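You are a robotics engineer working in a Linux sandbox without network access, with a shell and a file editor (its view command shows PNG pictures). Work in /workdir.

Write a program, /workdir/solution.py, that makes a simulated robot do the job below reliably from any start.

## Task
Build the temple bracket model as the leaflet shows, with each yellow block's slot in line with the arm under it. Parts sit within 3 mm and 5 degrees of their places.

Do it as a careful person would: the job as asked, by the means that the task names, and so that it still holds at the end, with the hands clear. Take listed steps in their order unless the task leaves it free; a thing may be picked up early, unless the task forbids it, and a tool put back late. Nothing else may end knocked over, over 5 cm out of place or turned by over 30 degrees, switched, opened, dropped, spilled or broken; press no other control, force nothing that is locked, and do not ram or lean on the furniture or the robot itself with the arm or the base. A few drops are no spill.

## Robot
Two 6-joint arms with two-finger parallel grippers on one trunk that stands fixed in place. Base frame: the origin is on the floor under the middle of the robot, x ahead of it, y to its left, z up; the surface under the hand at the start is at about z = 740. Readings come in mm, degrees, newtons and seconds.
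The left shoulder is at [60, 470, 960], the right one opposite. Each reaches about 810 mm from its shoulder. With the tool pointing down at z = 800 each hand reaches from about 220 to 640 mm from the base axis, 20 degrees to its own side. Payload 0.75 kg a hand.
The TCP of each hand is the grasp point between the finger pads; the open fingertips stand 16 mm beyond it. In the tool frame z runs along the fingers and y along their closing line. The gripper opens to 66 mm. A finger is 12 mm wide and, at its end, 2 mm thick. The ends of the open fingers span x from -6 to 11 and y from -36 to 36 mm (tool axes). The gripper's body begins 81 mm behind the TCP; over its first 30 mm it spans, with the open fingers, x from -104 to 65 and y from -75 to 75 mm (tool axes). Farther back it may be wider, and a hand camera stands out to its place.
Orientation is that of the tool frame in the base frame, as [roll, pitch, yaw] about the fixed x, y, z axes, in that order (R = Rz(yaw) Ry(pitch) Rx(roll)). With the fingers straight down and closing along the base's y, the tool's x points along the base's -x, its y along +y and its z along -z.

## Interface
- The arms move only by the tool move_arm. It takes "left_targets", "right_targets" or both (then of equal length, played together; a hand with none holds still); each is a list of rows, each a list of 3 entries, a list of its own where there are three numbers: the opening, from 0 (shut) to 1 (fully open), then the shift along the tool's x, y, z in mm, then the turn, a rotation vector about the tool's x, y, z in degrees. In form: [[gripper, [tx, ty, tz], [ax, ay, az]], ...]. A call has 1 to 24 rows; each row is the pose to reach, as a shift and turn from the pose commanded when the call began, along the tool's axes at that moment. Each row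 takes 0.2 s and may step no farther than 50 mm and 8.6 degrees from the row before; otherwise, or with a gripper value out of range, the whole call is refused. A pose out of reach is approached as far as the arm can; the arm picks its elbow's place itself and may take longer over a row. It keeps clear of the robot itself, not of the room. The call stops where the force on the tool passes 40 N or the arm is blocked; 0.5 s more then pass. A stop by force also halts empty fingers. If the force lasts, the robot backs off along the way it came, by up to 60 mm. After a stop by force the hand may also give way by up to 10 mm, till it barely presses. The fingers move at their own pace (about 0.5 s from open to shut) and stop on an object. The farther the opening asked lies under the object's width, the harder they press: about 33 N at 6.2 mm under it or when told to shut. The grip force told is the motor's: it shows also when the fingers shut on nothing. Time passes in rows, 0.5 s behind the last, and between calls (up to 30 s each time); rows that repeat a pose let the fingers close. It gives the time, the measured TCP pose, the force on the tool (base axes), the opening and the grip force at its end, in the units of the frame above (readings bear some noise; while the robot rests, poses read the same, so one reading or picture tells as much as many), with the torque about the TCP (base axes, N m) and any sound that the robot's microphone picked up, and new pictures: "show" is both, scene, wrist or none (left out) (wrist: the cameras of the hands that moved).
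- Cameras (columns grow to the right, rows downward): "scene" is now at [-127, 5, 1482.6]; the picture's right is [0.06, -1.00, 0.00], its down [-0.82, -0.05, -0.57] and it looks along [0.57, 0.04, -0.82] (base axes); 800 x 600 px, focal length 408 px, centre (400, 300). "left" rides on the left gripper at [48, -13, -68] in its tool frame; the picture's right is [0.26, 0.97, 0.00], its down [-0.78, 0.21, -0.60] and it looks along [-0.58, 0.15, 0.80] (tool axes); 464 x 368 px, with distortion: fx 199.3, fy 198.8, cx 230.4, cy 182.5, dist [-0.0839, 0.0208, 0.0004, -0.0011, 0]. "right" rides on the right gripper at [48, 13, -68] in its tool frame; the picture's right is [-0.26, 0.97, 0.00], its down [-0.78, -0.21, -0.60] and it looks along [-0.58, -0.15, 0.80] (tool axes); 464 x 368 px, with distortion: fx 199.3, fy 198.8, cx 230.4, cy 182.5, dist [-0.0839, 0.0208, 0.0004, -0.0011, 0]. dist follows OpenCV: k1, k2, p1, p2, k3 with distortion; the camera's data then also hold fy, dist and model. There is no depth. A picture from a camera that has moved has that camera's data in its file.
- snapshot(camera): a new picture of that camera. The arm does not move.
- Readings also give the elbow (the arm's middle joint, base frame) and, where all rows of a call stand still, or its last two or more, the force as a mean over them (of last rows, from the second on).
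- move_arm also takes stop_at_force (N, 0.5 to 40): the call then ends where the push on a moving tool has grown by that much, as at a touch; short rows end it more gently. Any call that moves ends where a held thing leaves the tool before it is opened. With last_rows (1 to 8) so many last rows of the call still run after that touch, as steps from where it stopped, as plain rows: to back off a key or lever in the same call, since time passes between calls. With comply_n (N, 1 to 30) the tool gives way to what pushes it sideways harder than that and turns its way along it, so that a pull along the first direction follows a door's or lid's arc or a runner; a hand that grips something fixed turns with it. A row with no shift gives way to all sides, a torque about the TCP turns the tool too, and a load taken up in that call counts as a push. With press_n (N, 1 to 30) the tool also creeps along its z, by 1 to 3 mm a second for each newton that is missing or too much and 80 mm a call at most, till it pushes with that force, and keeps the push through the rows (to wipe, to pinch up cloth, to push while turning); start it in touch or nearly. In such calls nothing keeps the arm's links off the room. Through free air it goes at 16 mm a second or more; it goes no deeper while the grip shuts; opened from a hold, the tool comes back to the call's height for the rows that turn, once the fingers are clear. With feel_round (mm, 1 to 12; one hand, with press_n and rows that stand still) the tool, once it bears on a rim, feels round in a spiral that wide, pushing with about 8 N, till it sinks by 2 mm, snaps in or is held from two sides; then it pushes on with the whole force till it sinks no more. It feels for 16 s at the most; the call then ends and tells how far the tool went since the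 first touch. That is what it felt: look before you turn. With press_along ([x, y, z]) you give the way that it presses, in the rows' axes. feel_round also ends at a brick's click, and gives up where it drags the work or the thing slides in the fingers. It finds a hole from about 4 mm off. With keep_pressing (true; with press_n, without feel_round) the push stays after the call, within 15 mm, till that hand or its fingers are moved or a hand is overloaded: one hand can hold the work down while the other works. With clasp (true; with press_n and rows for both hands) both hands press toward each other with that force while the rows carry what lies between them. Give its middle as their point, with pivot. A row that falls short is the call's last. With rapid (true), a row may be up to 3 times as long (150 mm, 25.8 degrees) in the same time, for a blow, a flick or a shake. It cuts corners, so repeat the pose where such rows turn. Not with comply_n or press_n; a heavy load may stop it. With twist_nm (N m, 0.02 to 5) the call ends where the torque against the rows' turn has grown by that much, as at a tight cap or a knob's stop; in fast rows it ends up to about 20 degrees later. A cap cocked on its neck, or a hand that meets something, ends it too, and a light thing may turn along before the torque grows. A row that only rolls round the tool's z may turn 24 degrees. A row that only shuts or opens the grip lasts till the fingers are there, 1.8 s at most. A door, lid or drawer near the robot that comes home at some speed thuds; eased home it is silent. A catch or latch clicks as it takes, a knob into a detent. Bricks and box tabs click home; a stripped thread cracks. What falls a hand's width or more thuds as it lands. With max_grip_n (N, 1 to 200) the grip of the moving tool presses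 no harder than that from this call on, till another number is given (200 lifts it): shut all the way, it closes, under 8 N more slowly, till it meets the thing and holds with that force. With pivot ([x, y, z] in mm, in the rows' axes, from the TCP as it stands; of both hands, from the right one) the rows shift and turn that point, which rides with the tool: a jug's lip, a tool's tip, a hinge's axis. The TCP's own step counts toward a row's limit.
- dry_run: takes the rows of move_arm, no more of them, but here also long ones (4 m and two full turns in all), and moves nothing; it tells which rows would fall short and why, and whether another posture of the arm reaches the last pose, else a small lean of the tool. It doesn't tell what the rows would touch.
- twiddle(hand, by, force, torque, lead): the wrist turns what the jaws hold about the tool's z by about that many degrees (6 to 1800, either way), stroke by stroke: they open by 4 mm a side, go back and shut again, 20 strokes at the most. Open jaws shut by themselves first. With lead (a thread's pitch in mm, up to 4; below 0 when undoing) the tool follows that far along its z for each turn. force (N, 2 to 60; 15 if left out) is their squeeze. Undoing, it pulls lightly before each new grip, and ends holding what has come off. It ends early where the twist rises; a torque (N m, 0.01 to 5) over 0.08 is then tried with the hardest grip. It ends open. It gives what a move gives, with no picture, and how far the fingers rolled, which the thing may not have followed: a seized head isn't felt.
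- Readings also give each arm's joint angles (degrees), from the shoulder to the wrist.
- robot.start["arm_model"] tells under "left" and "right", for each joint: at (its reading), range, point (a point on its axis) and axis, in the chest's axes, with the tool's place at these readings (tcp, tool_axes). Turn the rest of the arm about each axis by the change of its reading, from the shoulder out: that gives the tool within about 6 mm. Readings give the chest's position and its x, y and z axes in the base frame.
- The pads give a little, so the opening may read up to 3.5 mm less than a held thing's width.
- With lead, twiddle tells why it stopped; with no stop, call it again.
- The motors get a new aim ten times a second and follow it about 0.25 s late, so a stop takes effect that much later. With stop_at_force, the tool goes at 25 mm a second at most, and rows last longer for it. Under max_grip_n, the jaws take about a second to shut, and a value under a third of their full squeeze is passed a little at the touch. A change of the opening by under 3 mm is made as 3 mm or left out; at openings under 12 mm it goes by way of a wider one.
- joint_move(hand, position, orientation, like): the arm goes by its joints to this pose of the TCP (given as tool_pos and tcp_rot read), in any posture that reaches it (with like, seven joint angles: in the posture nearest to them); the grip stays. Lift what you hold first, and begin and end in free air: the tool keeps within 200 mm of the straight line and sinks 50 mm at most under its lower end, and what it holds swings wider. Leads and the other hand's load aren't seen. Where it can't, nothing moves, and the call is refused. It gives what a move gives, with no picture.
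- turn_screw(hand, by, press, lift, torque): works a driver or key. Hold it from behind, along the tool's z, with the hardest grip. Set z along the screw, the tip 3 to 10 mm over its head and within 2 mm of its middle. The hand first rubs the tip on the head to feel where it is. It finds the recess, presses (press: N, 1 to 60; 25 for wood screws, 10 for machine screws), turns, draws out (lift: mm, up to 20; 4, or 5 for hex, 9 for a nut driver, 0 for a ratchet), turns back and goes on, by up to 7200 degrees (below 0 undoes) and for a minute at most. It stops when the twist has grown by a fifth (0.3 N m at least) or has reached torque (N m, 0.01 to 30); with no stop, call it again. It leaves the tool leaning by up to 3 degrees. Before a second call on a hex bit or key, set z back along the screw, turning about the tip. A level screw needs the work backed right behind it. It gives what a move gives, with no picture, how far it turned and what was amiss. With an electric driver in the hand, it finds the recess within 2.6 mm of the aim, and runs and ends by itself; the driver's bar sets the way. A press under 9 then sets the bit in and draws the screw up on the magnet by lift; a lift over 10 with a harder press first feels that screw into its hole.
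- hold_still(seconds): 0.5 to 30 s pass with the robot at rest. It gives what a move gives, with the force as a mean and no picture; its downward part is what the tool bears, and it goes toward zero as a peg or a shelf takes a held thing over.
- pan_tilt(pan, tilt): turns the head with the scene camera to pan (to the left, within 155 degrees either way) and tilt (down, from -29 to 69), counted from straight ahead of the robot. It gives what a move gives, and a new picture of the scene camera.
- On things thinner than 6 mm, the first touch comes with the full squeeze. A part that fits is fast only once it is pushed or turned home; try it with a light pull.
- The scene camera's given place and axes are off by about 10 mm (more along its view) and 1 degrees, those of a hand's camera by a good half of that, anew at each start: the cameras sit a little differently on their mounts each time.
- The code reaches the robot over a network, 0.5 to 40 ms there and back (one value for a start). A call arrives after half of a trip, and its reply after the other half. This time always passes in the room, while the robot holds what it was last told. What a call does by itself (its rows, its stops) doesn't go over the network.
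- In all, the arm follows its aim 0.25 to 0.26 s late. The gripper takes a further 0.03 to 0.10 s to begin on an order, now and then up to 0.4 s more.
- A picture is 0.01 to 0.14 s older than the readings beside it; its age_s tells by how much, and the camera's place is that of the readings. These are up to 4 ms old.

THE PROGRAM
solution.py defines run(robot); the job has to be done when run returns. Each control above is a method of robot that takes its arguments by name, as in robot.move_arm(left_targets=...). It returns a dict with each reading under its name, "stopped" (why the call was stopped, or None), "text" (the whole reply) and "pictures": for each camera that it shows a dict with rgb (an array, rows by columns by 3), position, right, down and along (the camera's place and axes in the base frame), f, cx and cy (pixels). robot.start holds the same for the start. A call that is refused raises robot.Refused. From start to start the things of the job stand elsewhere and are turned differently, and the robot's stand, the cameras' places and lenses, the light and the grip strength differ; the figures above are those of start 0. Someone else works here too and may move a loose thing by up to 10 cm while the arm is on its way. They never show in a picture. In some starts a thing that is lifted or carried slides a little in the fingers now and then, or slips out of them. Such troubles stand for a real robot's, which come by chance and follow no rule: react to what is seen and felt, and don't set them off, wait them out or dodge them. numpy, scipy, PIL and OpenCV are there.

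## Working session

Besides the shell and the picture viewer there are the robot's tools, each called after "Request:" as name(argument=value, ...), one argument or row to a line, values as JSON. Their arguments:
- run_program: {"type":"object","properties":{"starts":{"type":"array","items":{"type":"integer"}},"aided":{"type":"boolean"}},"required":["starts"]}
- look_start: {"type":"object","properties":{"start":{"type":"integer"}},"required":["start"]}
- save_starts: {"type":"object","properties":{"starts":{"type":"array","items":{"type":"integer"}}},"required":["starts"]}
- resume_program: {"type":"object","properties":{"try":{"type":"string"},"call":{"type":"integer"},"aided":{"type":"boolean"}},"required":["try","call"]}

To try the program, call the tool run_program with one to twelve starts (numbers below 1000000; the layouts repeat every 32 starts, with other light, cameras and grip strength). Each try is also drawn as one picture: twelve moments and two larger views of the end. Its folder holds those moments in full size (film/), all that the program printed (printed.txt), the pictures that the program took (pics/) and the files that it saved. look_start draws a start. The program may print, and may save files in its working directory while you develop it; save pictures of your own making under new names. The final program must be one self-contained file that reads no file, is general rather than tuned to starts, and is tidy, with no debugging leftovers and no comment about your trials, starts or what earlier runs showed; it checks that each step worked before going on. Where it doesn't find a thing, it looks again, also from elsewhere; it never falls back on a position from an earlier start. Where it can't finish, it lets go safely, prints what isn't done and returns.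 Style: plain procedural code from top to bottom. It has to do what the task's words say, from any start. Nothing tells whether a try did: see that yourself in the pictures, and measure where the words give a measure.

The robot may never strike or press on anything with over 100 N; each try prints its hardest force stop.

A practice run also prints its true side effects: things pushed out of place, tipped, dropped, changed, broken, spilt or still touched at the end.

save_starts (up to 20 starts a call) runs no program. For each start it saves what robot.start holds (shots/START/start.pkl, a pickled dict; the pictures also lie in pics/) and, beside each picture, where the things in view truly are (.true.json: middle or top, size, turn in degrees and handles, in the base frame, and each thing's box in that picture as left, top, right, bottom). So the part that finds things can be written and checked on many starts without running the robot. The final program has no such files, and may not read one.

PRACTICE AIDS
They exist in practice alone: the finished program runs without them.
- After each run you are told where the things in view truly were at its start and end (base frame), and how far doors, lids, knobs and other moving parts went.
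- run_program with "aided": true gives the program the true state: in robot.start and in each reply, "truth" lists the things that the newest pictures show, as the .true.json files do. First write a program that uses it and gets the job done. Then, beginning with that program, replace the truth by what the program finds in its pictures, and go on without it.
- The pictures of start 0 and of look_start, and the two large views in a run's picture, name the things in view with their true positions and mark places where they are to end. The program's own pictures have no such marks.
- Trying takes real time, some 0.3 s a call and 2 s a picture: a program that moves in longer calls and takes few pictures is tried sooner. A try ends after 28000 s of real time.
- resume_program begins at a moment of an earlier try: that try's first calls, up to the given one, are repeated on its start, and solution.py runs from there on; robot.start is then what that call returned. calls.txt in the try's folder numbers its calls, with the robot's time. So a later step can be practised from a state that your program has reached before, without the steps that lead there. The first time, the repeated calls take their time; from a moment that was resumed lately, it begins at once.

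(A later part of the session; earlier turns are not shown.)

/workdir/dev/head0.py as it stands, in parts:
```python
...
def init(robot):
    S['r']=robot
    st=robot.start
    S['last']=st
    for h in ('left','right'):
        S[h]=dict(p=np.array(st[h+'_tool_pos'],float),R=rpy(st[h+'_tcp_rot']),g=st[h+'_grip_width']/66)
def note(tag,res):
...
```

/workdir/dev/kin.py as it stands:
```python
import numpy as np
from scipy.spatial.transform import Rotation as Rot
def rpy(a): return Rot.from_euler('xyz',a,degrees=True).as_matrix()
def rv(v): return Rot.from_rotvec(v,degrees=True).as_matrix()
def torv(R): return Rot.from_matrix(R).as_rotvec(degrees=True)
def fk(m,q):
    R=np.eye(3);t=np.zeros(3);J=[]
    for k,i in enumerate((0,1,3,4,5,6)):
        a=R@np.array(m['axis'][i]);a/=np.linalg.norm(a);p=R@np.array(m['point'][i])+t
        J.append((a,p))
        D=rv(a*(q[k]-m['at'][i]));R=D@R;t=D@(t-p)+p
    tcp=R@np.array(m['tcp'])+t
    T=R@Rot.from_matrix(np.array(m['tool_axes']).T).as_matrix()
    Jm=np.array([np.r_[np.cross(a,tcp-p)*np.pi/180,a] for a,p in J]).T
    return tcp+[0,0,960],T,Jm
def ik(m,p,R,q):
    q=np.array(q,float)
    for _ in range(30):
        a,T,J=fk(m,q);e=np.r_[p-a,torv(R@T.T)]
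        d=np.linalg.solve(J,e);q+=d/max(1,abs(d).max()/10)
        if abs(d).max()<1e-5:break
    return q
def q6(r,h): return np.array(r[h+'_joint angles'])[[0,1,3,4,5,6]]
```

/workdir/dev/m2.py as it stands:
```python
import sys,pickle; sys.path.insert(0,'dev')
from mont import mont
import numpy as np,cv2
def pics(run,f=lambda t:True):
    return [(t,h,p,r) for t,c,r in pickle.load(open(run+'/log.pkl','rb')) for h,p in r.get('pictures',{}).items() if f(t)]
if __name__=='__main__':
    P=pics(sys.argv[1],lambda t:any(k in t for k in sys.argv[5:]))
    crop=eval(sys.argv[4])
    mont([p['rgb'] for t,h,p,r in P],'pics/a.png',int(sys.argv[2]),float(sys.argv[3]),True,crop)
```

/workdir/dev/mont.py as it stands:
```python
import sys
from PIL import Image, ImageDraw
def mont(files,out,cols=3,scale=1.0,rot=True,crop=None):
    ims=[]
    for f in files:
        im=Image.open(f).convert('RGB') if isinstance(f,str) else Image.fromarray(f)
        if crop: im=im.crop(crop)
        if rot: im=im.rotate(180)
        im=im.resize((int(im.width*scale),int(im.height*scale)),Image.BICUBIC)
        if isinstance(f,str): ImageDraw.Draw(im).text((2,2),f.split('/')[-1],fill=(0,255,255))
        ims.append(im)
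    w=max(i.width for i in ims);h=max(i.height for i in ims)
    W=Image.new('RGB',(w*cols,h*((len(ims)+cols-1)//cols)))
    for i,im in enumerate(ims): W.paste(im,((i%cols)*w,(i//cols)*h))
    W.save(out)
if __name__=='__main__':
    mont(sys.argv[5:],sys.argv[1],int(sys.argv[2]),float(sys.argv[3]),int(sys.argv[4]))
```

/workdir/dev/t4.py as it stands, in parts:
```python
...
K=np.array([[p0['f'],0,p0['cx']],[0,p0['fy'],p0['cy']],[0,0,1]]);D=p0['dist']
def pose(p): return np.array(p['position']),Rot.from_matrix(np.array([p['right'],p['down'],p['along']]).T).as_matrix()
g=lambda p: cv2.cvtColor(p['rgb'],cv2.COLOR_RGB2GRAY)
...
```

```bash
cd /workdir; sed -i "s|g=st\[h+'_grip_width'\]/66)|g=min(1,st[h+'_grip_width']/66))|" dev/head0.py; python3 - <<'EOF'
import sys; sys.path.insert(0,'dev')
from m2 import *
ims=[]
for s in (1,2,4,7,8,13,16,18,19,0):
    P=pics(f'runs/008_start{s}')
    ims+=[[p['rgb'] for t,h,p,r in P if t=='over' and h=='right'][0],[p['rgb'] for t,h,p,r in P if t=='base'][0]]
mont(ims,'pics/a.png',4,.85)
P=pics('runs/008_start0')
mont([p['rgb'] for t,h,p,r in P if t in('over2','fing')],'pics/b.png',4,1)
EOF
```

```text
(no output)
```

View /workdir/pics/a.png

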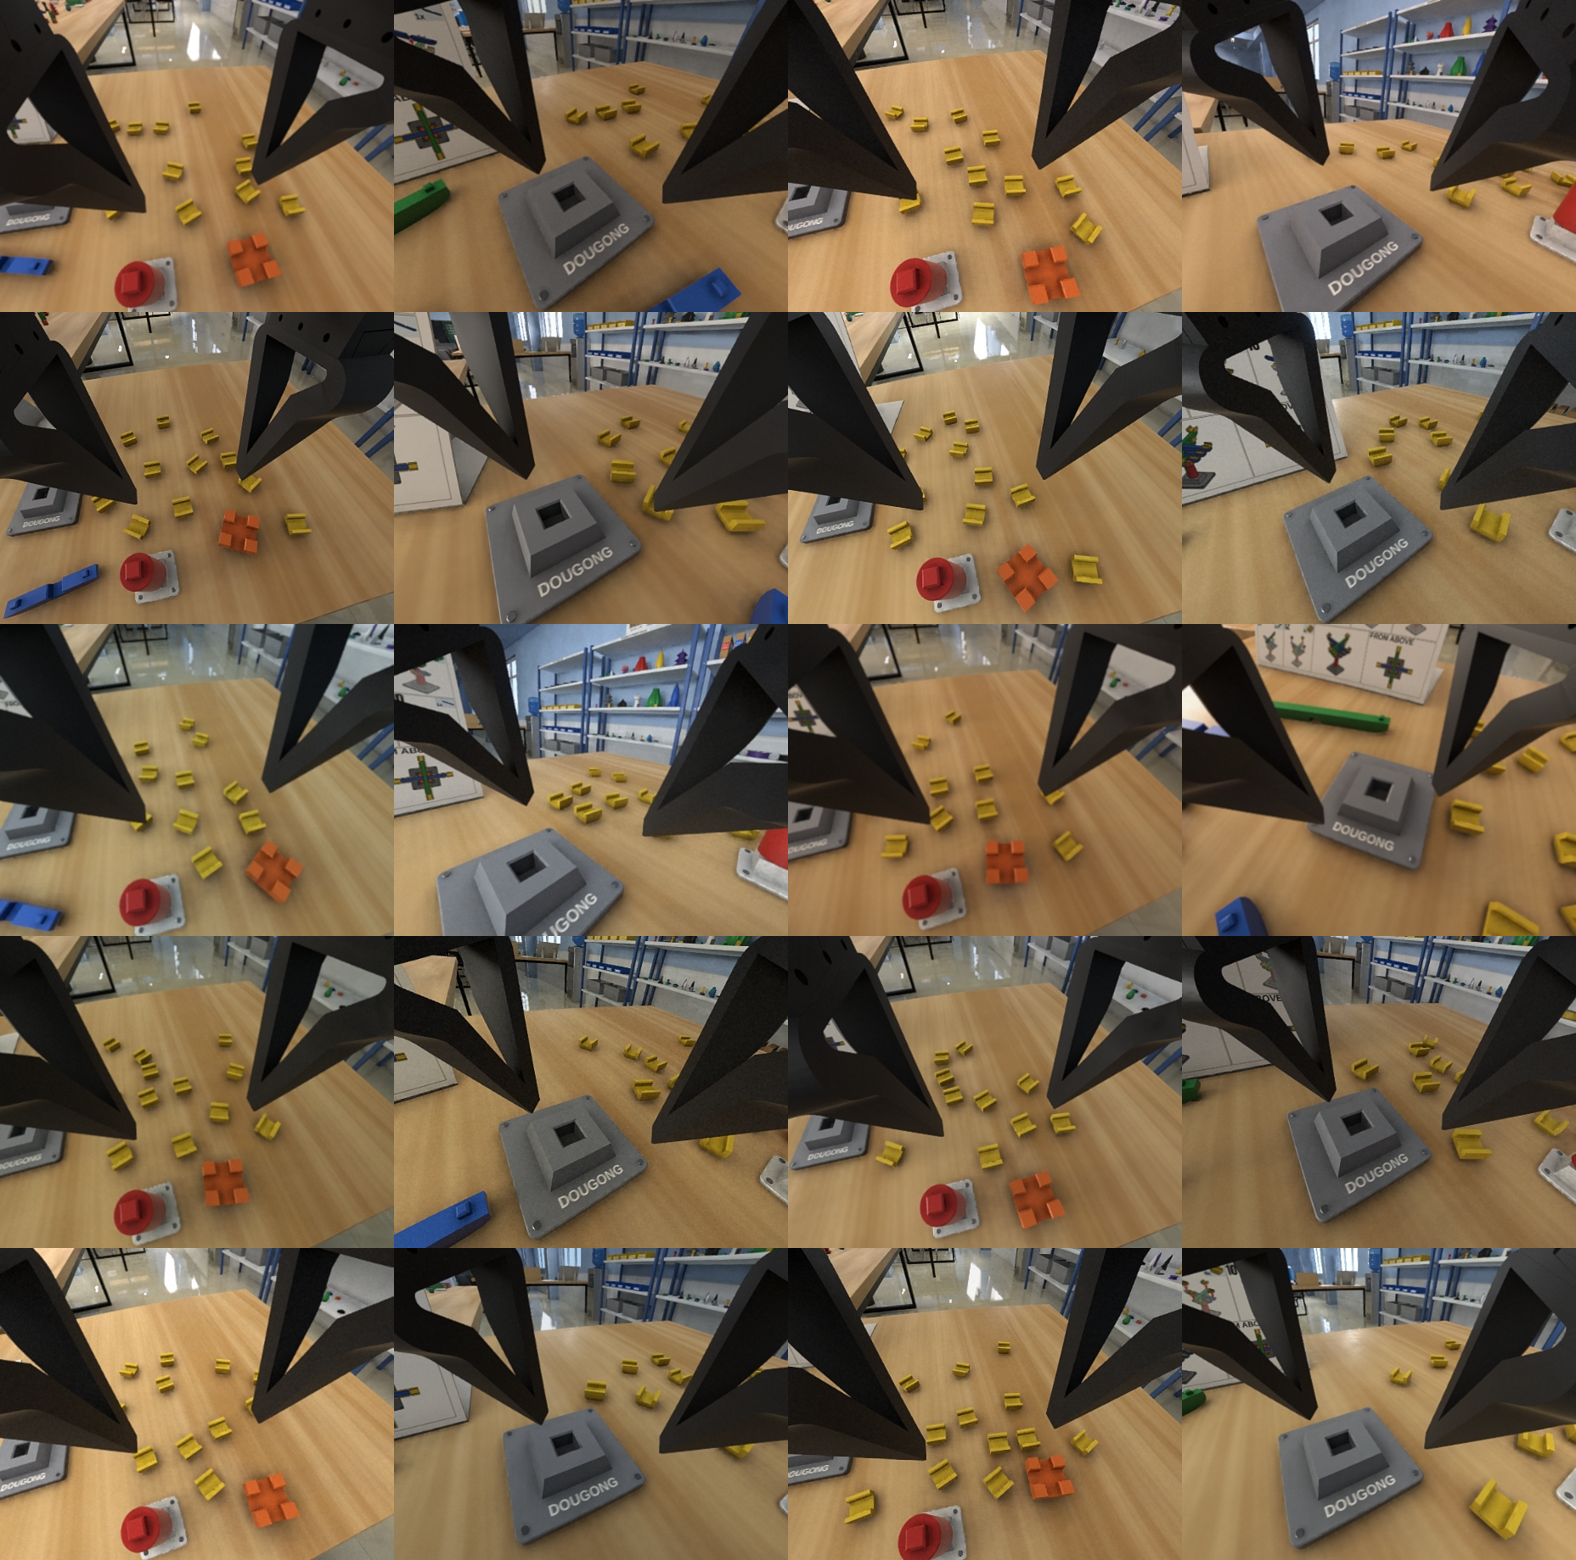

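View /workdir/pics/b.png

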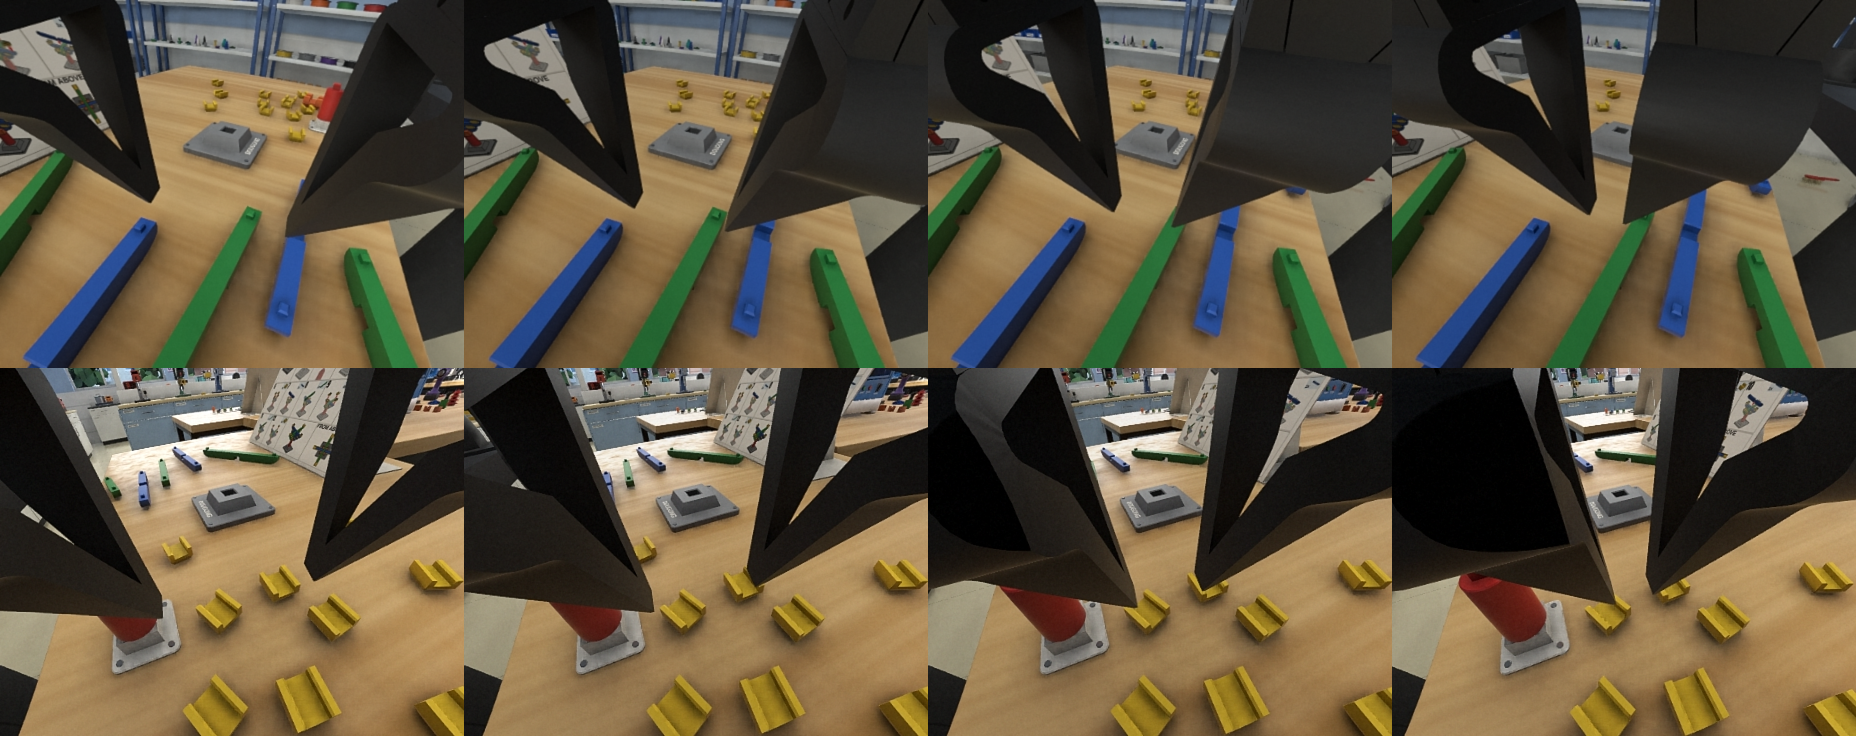

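```bash
cd /workdir; cat > dev/v0.py <<'EOF'
import numpy as np, cv2
from scipy.spatial import ConvexHull
from scipy.spatial.transform import Rotation

def turn(v): return cv2.Rodrigues(np.radians(np.array(v,float)))[0]
def turn_of(R): return Rotation.from_matrix(R[:3,:3]).as_rotvec(degrees=True)
def pose(p=(0,0,0),R=(0,0,0)):
    T=np.eye(4); T[:3,3]=p; T[:3,:3]=turn(R) if np.ndim(R)==1 else R; return T
def inv(T): return pose(-T[:3,:3].T@T[:3,3],T[:3,:3].T)
def put(T,X): return np.asarray(X,float)@T[:3,:3].T+T[:3,3]
def six(T): return np.r_[T[:3,3],turn_of(T)]
def unsix(d): return pose(d[:3],d[3:])

def loft(*levels):
    pts=[]
    for z,*r in levels:
        x0,x1,y0,y1=(-r[0],r[0],-r[0],r[0]) if len(r)==1 else r
        pts+=[(x0,y0,z),(x1,y0,z),(x1,y1,z),(x0,y1,z)]
    return np.array(pts,float)
def extrude(outline,half): return np.array([(x,y,z) for y in (-half,half) for x,z in outline],float)
def ring(n,*levels):
    a=np.arange(n)*2*np.pi/n
    return np.vstack([np.c_[r*np.cos(a),r*np.sin(a),0*a+z] for z,r in levels])
def around(piece,n): return [piece@turn([0,0,360/n*k]).T for k in range(n)]
def solid(pieces,pitch=1.5):
    planes,I,J,W=[],[],[],[]; o=0
    for V in pieces:
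        eq=ConvexHull(V).equations
        eq=eq[np.unique(eq.round(4),axis=0,return_index=True)[1]]
        planes.append(eq)
        on=(abs(V@eq[:,:3].T+eq[:,3])<1e-3).astype(int)
        for i,j in zip(*np.nonzero(np.triu(on@on.T,1)>=2)):
            n=int(np.linalg.norm(V[i]-V[j])/pitch)
            I+=[i+o]*n; J+=[j+o]*n; W+=list((np.arange(n)+.5)/max(n,1))
        o+=len(V)
    V=np.vstack(pieces); I=np.array(I);J=np.array(J);W=np.array(W)[:,None]
    D=V[J]-V[I]
    return dict(planes=planes,points=V[I]+W*D,along=D/np.linalg.norm(D,axis=1)[:,None],V=V,I=I,J=J,W=W,
                low=V.min(0),high=V.max(0))

def project(pic,X):
    x,y=X[...,0]/X[...,2],X[...,1]/X[...,2]
    k1,k2,p1,p2=pic['dist'][:4] if 'dist' in pic else (0,0,0,0)
    r=x*x+y*y; s=1+k1*np.minimum(r,3)+k2*np.minimum(r,3)**2
    return np.stack([(x*s+2*p1*x*y+p2*(r+2*x*x))*pic['f']+pic['cx'],(y*s+p1*(r+2*y*y)+2*p2*x*y)*pic.get('fy',pic['f'])+pic['cy']],-1)
def rays(pic,uv):
    K=np.array([[pic['f'],0,pic['cx']],[0,pic.get('fy',pic['f']),pic['cy']],[0,0,1]])
    xy=cv2.undistortPointsIter(np.array(uv,float).reshape(-1,1,2),K,np.array(pic.get('dist',np.zeros(5)),float),None,None,(3,20,1e-6))[:,0]
    return np.c_[xy,np.ones(len(xy))]
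def cast(bodies,dirs):
    """bodies: (shape,T cam<-body,colour)"""
    depth=np.full(len(dirs),1e4); who=np.full(len(dirs),-1); normal=np.zeros((len(dirs),3))
    for b,(shape,T,_) in enumerate(bodies):
        o=inv(T)[:3,3]; d=dirs@T[:3,:3]+1e-9
        a,c=(shape['low']-o)/d,(shape['high']-o)/d
        near=np.nonzero(np.minimum(a,c).max(1)<np.maximum(a,c).min(1))[0]
        if not len(near): continue
        d=d[near]
        for eq in shape['planes']:
            rate=d@eq[:,:3].T; t=-(eq[:,:3]@o+eq[:,3])/rate
            tin=np.where(rate<0,t,-1e9); face=tin.argmax(1); tin=tin.max(1)
            hit=(tin<np.where(rate>0,t,1e9).min(1))&(tin>1)&(tin<depth[near])
            i=near[hit]; depth[i]=tin[hit]; who[i]=b; normal[i]=eq[face[hit],:3]@T[:3,:3].T
    return depth,who,normal
def cam_pose(pic): return pose(pic['position'],Rotation.from_matrix(np.c_[pic['right'],pic['down'],pic['along']]).as_matrix())

CL=['yellow','orange','red','green','blue','grey','dark','none']
def classes(pic):
    if 'cls' in pic: return pic['cls']
    f=cv2.GaussianBlur(pic['rgb'].astype('f4'),(0,0),.6)
    hsv=cv2.cvtColor(f/255,cv2.COLOR_RGB2HSV); h,s,v=hsv[...,0],hsv[...,1],hsv[...,2]*255
    h=np.where(h>300,h-360,h)
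    up=lambda x,a,w:np.clip((x-a)/w+.5,0,1)
    lit=up(s*v,16,10)
    c=[up(h,41,6)*up(-h,-70,10)*up(s,.62,.15)*lit, up(h,9,4)*up(-h,-26,5)*up(s,.66,.12)*lit, up(-h,-10,4)*up(h,-30,10)*up(s,.5,.15)*lit,
       up(h,80,15)*up(-h,-165,15)*up(s,.35,.15)*lit, up(h,205,10)*up(-h,-255,15)*up(s,.45,.15)*lit, up(-s,-.27,.14)*up(v,62,16), up(-v,-62,16)*up(-s*v,-22,10)]
    c.append(np.zeros_like(h))
    pic['cls']=np.stack(c,0).astype('f4'); pic['flt']=pic['rgb'].astype('f4')
    return pic['cls']
def sample(im,uv): return cv2.remap(im,uv[...,0].astype('f4'),uv[...,1].astype('f4'),cv2.INTER_LINEAR,borderMode=cv2.BORDER_REPLICATE)

def visible_edges(pic,bodies,n_own):
    """edge samples of the first n_own bodies"""
    P=np.vstack([put(T,s['points']) for s,T,_ in bodies[:n_own]]); D=np.vstack([s['along']@T[:3,:3].T for s,T,_ in bodies[:n_own]])
    own=np.concatenate([[b]*len(bodies[b][0]['points']) for b in range(n_own)]); idx=np.concatenate([np.arange(len(b[0]['points'])) for b in bodies[:n_own]])
    H,W=pic['rgb'].shape[:2]
    uv=project(pic,P/np.c_[np.ones((len(P),2)),np.where(P[:,2]>5,1,np.nan)])
    ok=(uv[:,0]>3)&(uv[:,0]<W-4)&(uv[:,1]>3)&(uv[:,1]<H-4)
    P,D,own,idx=P[ok],D[ok],own[ok],idx[ok]
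    r=P/P[:,2:]; t=(D-r*D[:,2:])[:,:2]; L=np.linalg.norm(t,axis=1)+1e-9
    n=np.c_[-t[:,1],t[:,0],0*L]/L[:,None]/pic['f']
    d,w,nn=[a.reshape((2,len(P))+a.shape[1:]) for a in cast(bodies,np.vstack([r-.03*n,r+.03*n]))]
    gap=d-P[:,2]
    ok=(gap.min(0)>-.4)&(((abs(gap)<.6)&(w==own)).any(0))&((w[0]!=w[1])|((nn[0]*nn[1]).sum(1)<.9)|(gap.max(0)>2))&(L>.25)
    P,D,own,idx,r,n,w,nn,L=P[ok],D[ok],own[ok],idx[ok],r[ok],n[ok],w[:,ok],nn[:,ok],L[ok]
    d2,w2,nn2=[a.reshape((2,len(P))+a.shape[1:]) for a in cast(bodies,np.vstack([r-2.2*n,r+2.2*n]))]
    col=np.array([CL.index(b[2]) for b in bodies]+[7])
    side=col[w]
    clean=((w2==w)&(((nn*nn2).sum(2)>.9)|(w<0))).all(0)
    outline=(side[0]!=side[1])&(col[w2]==side).all(0)
    ok=outline|clean
    return dict(P=P[ok],D=D[ok],own=own[ok],idx=idx[ok],side=side[:,ok],outline=outline[ok],clean=clean[ok],nn=nn[:,ok],L=L[ok])
def find_edges(pic,E,P,D,reach):
    cls=classes(pic)
    uv=project(pic,P); t=project(pic,P+.05*D)-uv; t/=np.linalg.norm(t,axis=1)[:,None]+1e-9
    n=np.c_[-t[:,1],t[:,0]]
    s=np.arange(-reach-3,reach+3.01,.5)
    G=uv[:,None]+s[None,:,None]*n[:,None]
    I=sum(sample(pic['flt'],G+k*t[:,None]) for k in (-1.3,0,1.3))/3
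    g=np.linalg.norm(I[:,3:-1]-I[:,1:-3]+I[:,4:]-I[:,:-4],axis=2)[:,4:-4]/2
    s=s[6:-6]
    pr=np.zeros((2,)+G.shape[:2],'f4')
    for k in (0,1):
        for c in np.unique(E['side'][k]):
            m=E['side'][k]==c; pr[k,m]=sample(cls[c],G[m])
    a0,a1,b0,b1=pr[0,:,2:-10],pr[0,:,10:-2],pr[1,:,2:-10],pr[1,:,10:-2]
    free=E['side']==7
    fit=np.where(E['outline'][:,None],np.where(free[0][:,None],1,a0*(1-.8*a1))*np.where(free[1][:,None],1,b1*(1-.8*b0)),a0*b1)
    peak=np.pad((g[:,1:-1]>=g[:,2:])&(g[:,1:-1]>g[:,:-2]),((0,0),(1,1)))
    score=peak*fit*g/(g+25)*np.exp(-.7*(s/reach)**2)
    k=np.clip(score.argmax(1),1,len(s)-2); i=np.arange(len(k))
    a,b,c=g[i,k-1],g[i,k],g[i,k+1]
    off=s[k]+np.clip(.25*(a-c)/np.minimum(a-2*b+c,-1e-6),-.3,.3)
    w=np.where(score.max(1)>0,fit[i,k]*b*b/(b*b+14**2),0)
    return uv,n,off,w
def fit(pic,group,T,sigma,others=(),reaches=(12,8,5,3,2,2),T0=None,ret=False):
    """group: bodies in the group's frame; T cam<-group"""
    T0=T if T0 is None else T0
    prior=np.diag(1/np.array(sigma,float)**2)
    for it,reach in enumerate(reaches):
        E=visible_edges(pic,[(s,T@B,c) for s,B,c in group]+list(others),len(group))
        if len(E['P'])<8: return (T,0,None,None) if ret else (T,0)
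        uv,n,off,w=find_edges(pic,E,E['P'],E['D'],reach)
        if reach>3: w=w*E['outline']
        w=w*E['L'].clip(0,1)*np.minimum(1,100/E['P'][:,2])
        X=put(inv(T),E['P']); goal=uv+n*off[:,None]
        for inner in range(4):
            u=project(pic,put(T,X)); res=((goal-u)*n).sum(1)
            J=np.stack([((project(pic,put(T@unsix(.02*e),X))-u)*n).sum(1)/.02 for e in np.eye(6)],1)
            scale=max(.35,reach/(3+1.5*inner))
            ww=w/(1+(res/scale)**2)**1.5/scale**2*.15
            Hs=J.T@(J*ww[:,None])+prior
            T=T@unsix(np.linalg.solve(Hs,J.T@(ww*res)-prior@six(inv(T0)@T)))
    q=((w>.05)*(abs(res)<.8))[E['outline']].mean() if E['outline'].any() else 0
    if ret: return T,q,np.sqrt(np.diag(np.linalg.inv(Hs))),dict(E=E,X=X,goal=goal,n=n,w=ww,res=res)
    return T,q
def slide(pic,group,T,others=(),reach=40,step=2):
    cls=classes(pic);H,W=cls.shape[1:]
    U=np.stack(np.meshgrid(np.arange(0,W,step),np.arange(0,H,step)),-1)
    bodies=[(s,T@B,c) for s,B,c in group]
    d,w,_=cast(bodies,rays(pic,U.reshape(-1,2))); w=w.reshape(U.shape[:2])
    if (w>=0).sum()<5: return T,0
    col=np.array([CL.index(b[2]) for b in bodies]+[7])[w]; m=reach//step; tot=0
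    for c in np.unique(col[w>=0]):
        a=(col==c).astype('f4'); t=a-.6*(cv2.dilate(a,np.ones((7,7)))-a)
        im=np.pad((cls[c]+(.35*cls[6] if c!=6 else 0))[::step,::step],m,constant_values=.3)
        tot=tot+cv2.matchTemplate(im,t,cv2.TM_CCORR)
    tot=tot/(w>=0).sum(); yy,xx=np.mgrid[-m:m+1,-m:m+1]; tot=tot-.1*(xx*xx+yy*yy)/m/m
    j,i=np.unravel_index(tot.argmax(),tot.shape)
    c=U[w>=0].mean(0); a,b=rays(pic,[c,c+step*np.array([i-m,j-m])]); z=np.median(d[w.ravel()>=0])
    return pose((b-a)*z)@T,tot.max()
def draw(pic,bodies,n=None,zoom=3,box=None,info=None):
    im=cv2.resize(pic['rgb'],None,fx=zoom,fy=zoom,interpolation=cv2.INTER_CUBIC)
    im=(255*(im/255.)**.7).astype('u1')
    P=np.vstack([put(T,s['points']) for s,T,_ in bodies[:n]]);P=P[P[:,2]>5]
    E=visible_edges(pic,bodies,n or len(bodies))
    d,_,_=cast(bodies,P/P[:,2:])
    uv=project(pic,E['P'])
    for (u,v),o in zip(uv,E['outline']): cv2.circle(im,(int(((u+.5)*zoom-.5)*16),int(((v+.5)*zoom-.5)*16)),14,(255,0,255) if o else (0,255,255),-1,cv2.LINE_AA,4)
    if box:
        c=((uv.max(0)+uv.min(0))/2*zoom) if len(uv) else (200,200)
        im=cv2.getRectSubPix(im,(box,box),(float(c[0]),float(c[1])))
    return im
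EOF
cat > dev/cad.py <<'EOF'
from v0 import *
PAR=dict(
 block=dict(b=10.5,h1=6,h2=12,s=8.5,c=1,top=18,w=14),
 cap=dict(b=18,h1=10,h2=19,s=8.5,c=1.2,top=29,w=24),
 col=dict(r0=17,r1=17,a=9,ca=1,z0=14,z1=78,t=7,ct=1.2,top=88),
 arm=dict(w=8,h=22,n=8.4,c=1,nd=11,peg=8,p=3,cp=1,ph=4,e0=22,e1=12,z1=2,e2=5,z2=6,z3=12),
 base=dict(w=50,r=4,h=8,p0=30,p1=23,top=28,s=9.5,c=1.2,d=15),
)
def block(b,h1,h2,s,c,top,w):
    return [loft((0,b),(h1,w),(h2,w))]+around(loft((h2,-w,w,s,w),(top-c,-w,w,s,w),(top,-w,w,s+c,w)),2)
def cap(b,h1,h2,s,c,top,w):
    return [loft((0,b),(h1,w),(h2,w))]+around(loft((h2,s,w,s,w),(top-c,s,w,s,w),(top,s+c,w,s+c,w)),4)
def col(r0,r1,a,ca,z0,z1,t,ct,top):
    return [loft((0,a-ca),(ca,a),(z0,a)),ring(32,(z0,r0),(z1,r1)),loft((z1,t),(top-ct,t),(top,t-ct))]
def arm(L,up,w,h,n,c,nd,peg,p,cp,ph,e0,e1,z1,e2,z2,z3):
    end=[(L-e0,0),(L-e1,z1),(L-e2,z2),(L,z3),(L,h)]
    half=end+([(n+c,h),(n,h-c),(n,0)] if up else [(n,h),(n,c),(n+c,0)])
    return around(extrude(half,w),2)+[loft((0 if up else nd,-n,n,-w,w),(h-nd if up else h,-n,n,-w,w))]+around(loft((h,p),(h+ph-cp,p),(h+ph,p-cp))+[L-peg,0,0],2)
def base(w,r,h,p0,p1,top,s,c,d):
    k=r*.293
    plate=np.vstack(around(np.array([(x,y,z) for z in (0,h) for x,y in ((w,w-r),(w-k,w-k),(w-r,w))]),4))
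    return [plate]+around(np.array([(a,sg*a,z) for sg in (-1,1) for a,z in ((p0,h),(p1,top),(s+c,top),(s,top-c),(s,h))]),4)+[loft((h,s),(top-d,s))]
def pieces(name,P=None):
    P=P or PAR
    if ' ' in name:
        L={'short':52,'middle':84,'long':116}[name.split()[0]]
        return arm(L,'blue' in name,**P['arm'])
    return globals()[name](**P[name])
COL=dict(block='yellow',cap='orange',col='red',base='grey')
def colour(n): return COL.get(n) or n.split()[1]
TN={'bearing block':'block','capital block':'cap','red column':'col'}
def tpose(t): return TN.get(t['name'],t['name'][:-4]),pose(t['centre'][:2]+[t['foot_top_z'][0]],[0,0,t['yaw']])
EOF
cat > dev/t5.py <<'EOF'
import sys,time; sys.path.insert(0,'dev')
from m2 import *
from cad import *
from kin import rpy
np.set_printoptions(precision=2,suppress=True,linewidth=200)
def tool(r,h): return pose(r[h+'_tool_pos'],rpy(r[h+'_tcp_rot']))
views=[]
P7=pics('runs/007_start0');P3=pics('runs/003_start0')
src={'blk':('block',[437,-321,740],-68),'cap':('cap',[401,-238,740],-98),'col':('col',[370,-95,745],-90),'green':('short green',[320,279,740],-75),'blue':('short blue',[310,70,740],-85)}
inh={}
for t,h,p,r in P7:
    k,what=t.split('_');name,c,yaw=src[k];W=pose(c,[0,0,yaw])
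    if what=='shut': inh[k]=(h,inv(tool(r,h))@W)
    if what=='pres': continue
    if k in inh: W=tool(r,inh[k][0])@inh[k][1]
    views.append([name,p,inv(cam_pose(p))@W,t])
for t,h,p,r in P3:
    if t in('arm','cap','blk','col'):
        for x in r['truth']:
            name,W=tpose(x);T=inv(cam_pose(p))@W
            if T[2,3]>50 and np.linalg.norm(T[:3,3])<175 and abs(T[0,3]/T[2,3])<.45 and abs(T[1,3]/T[2,3])<.7: views.append([name,p,T,t])
    if t=='base': views.append(['base',p,inv(cam_pose(p))@pose([505,75,740]),t])
for s in (0,1,2,4,7,8,16,18,19):
    for t,h,p,r in pics(f'runs/008_start{s}'):
        if t=='base':
            c=np.array([(505,75),(455,25),(455,-75)][{0:0,4:0,19:0,2:2,8:2}.get(s,1)])
            views.append(['base',p,inv(cam_pose(p))@pose([*c,740]),t])
SH={n:solid(pieces(n)) for n in set(v[0] for v in views)}
t0=time.time()
for v in views:
    g=[(SH[v[0]],np.eye(4),colour(v[0]))]
    T,sc=slide(v[1],g,v[2],reach=50)
    v[2],q=fit(v[1],g,T,[8,8,8,4,4,4]);v.append(q)
print(time.time()-t0,len(views))
pickle.dump(views,open('dev/views.pkl','wb'))
EOF
cat > dev/t6.py <<'EOF'
import sys; sys.path.insert(0,'dev')
from m2 import *
from cad import *
import json,os
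if os.path.exists('dev/par.json'): PAR.update(json.load(open('dev/par.json')))
views=[v for v in pickle.load(open('dev/views.pkl','rb')) if any(k in v[0] for k in sys.argv[4:])]
print([(i,v[3],round(float(v[4]),2)) for i,v in enumerate(views)])
mont([draw(v[1],[(solid(pieces(v[0])),v[2],colour(v[0]))],zoom=float(sys.argv[2]),box=int(sys.argv[3])) for v in views],'pics/a.png',int(sys.argv[1]))
EOF
python3 dev/t5.py; python3 dev/t6.py 5 3 360 block
```

```text
4.403095006942749 69
[(0, 'blk_above', 0.67), (1, 'blk_open', 0.82), (2, 'blk_shut', 0.79), (3, 'blk_held', 0.87), (4, 'blk_under', 0.64), (5, 'blk_under', 0.51), (6, 'blk_under', 0.84), (7, 'blk_under', 0.79), (8, 'blk_under', 0.63), (9, 'cap', 0.34), (10, 'blk', 0.69)]
```

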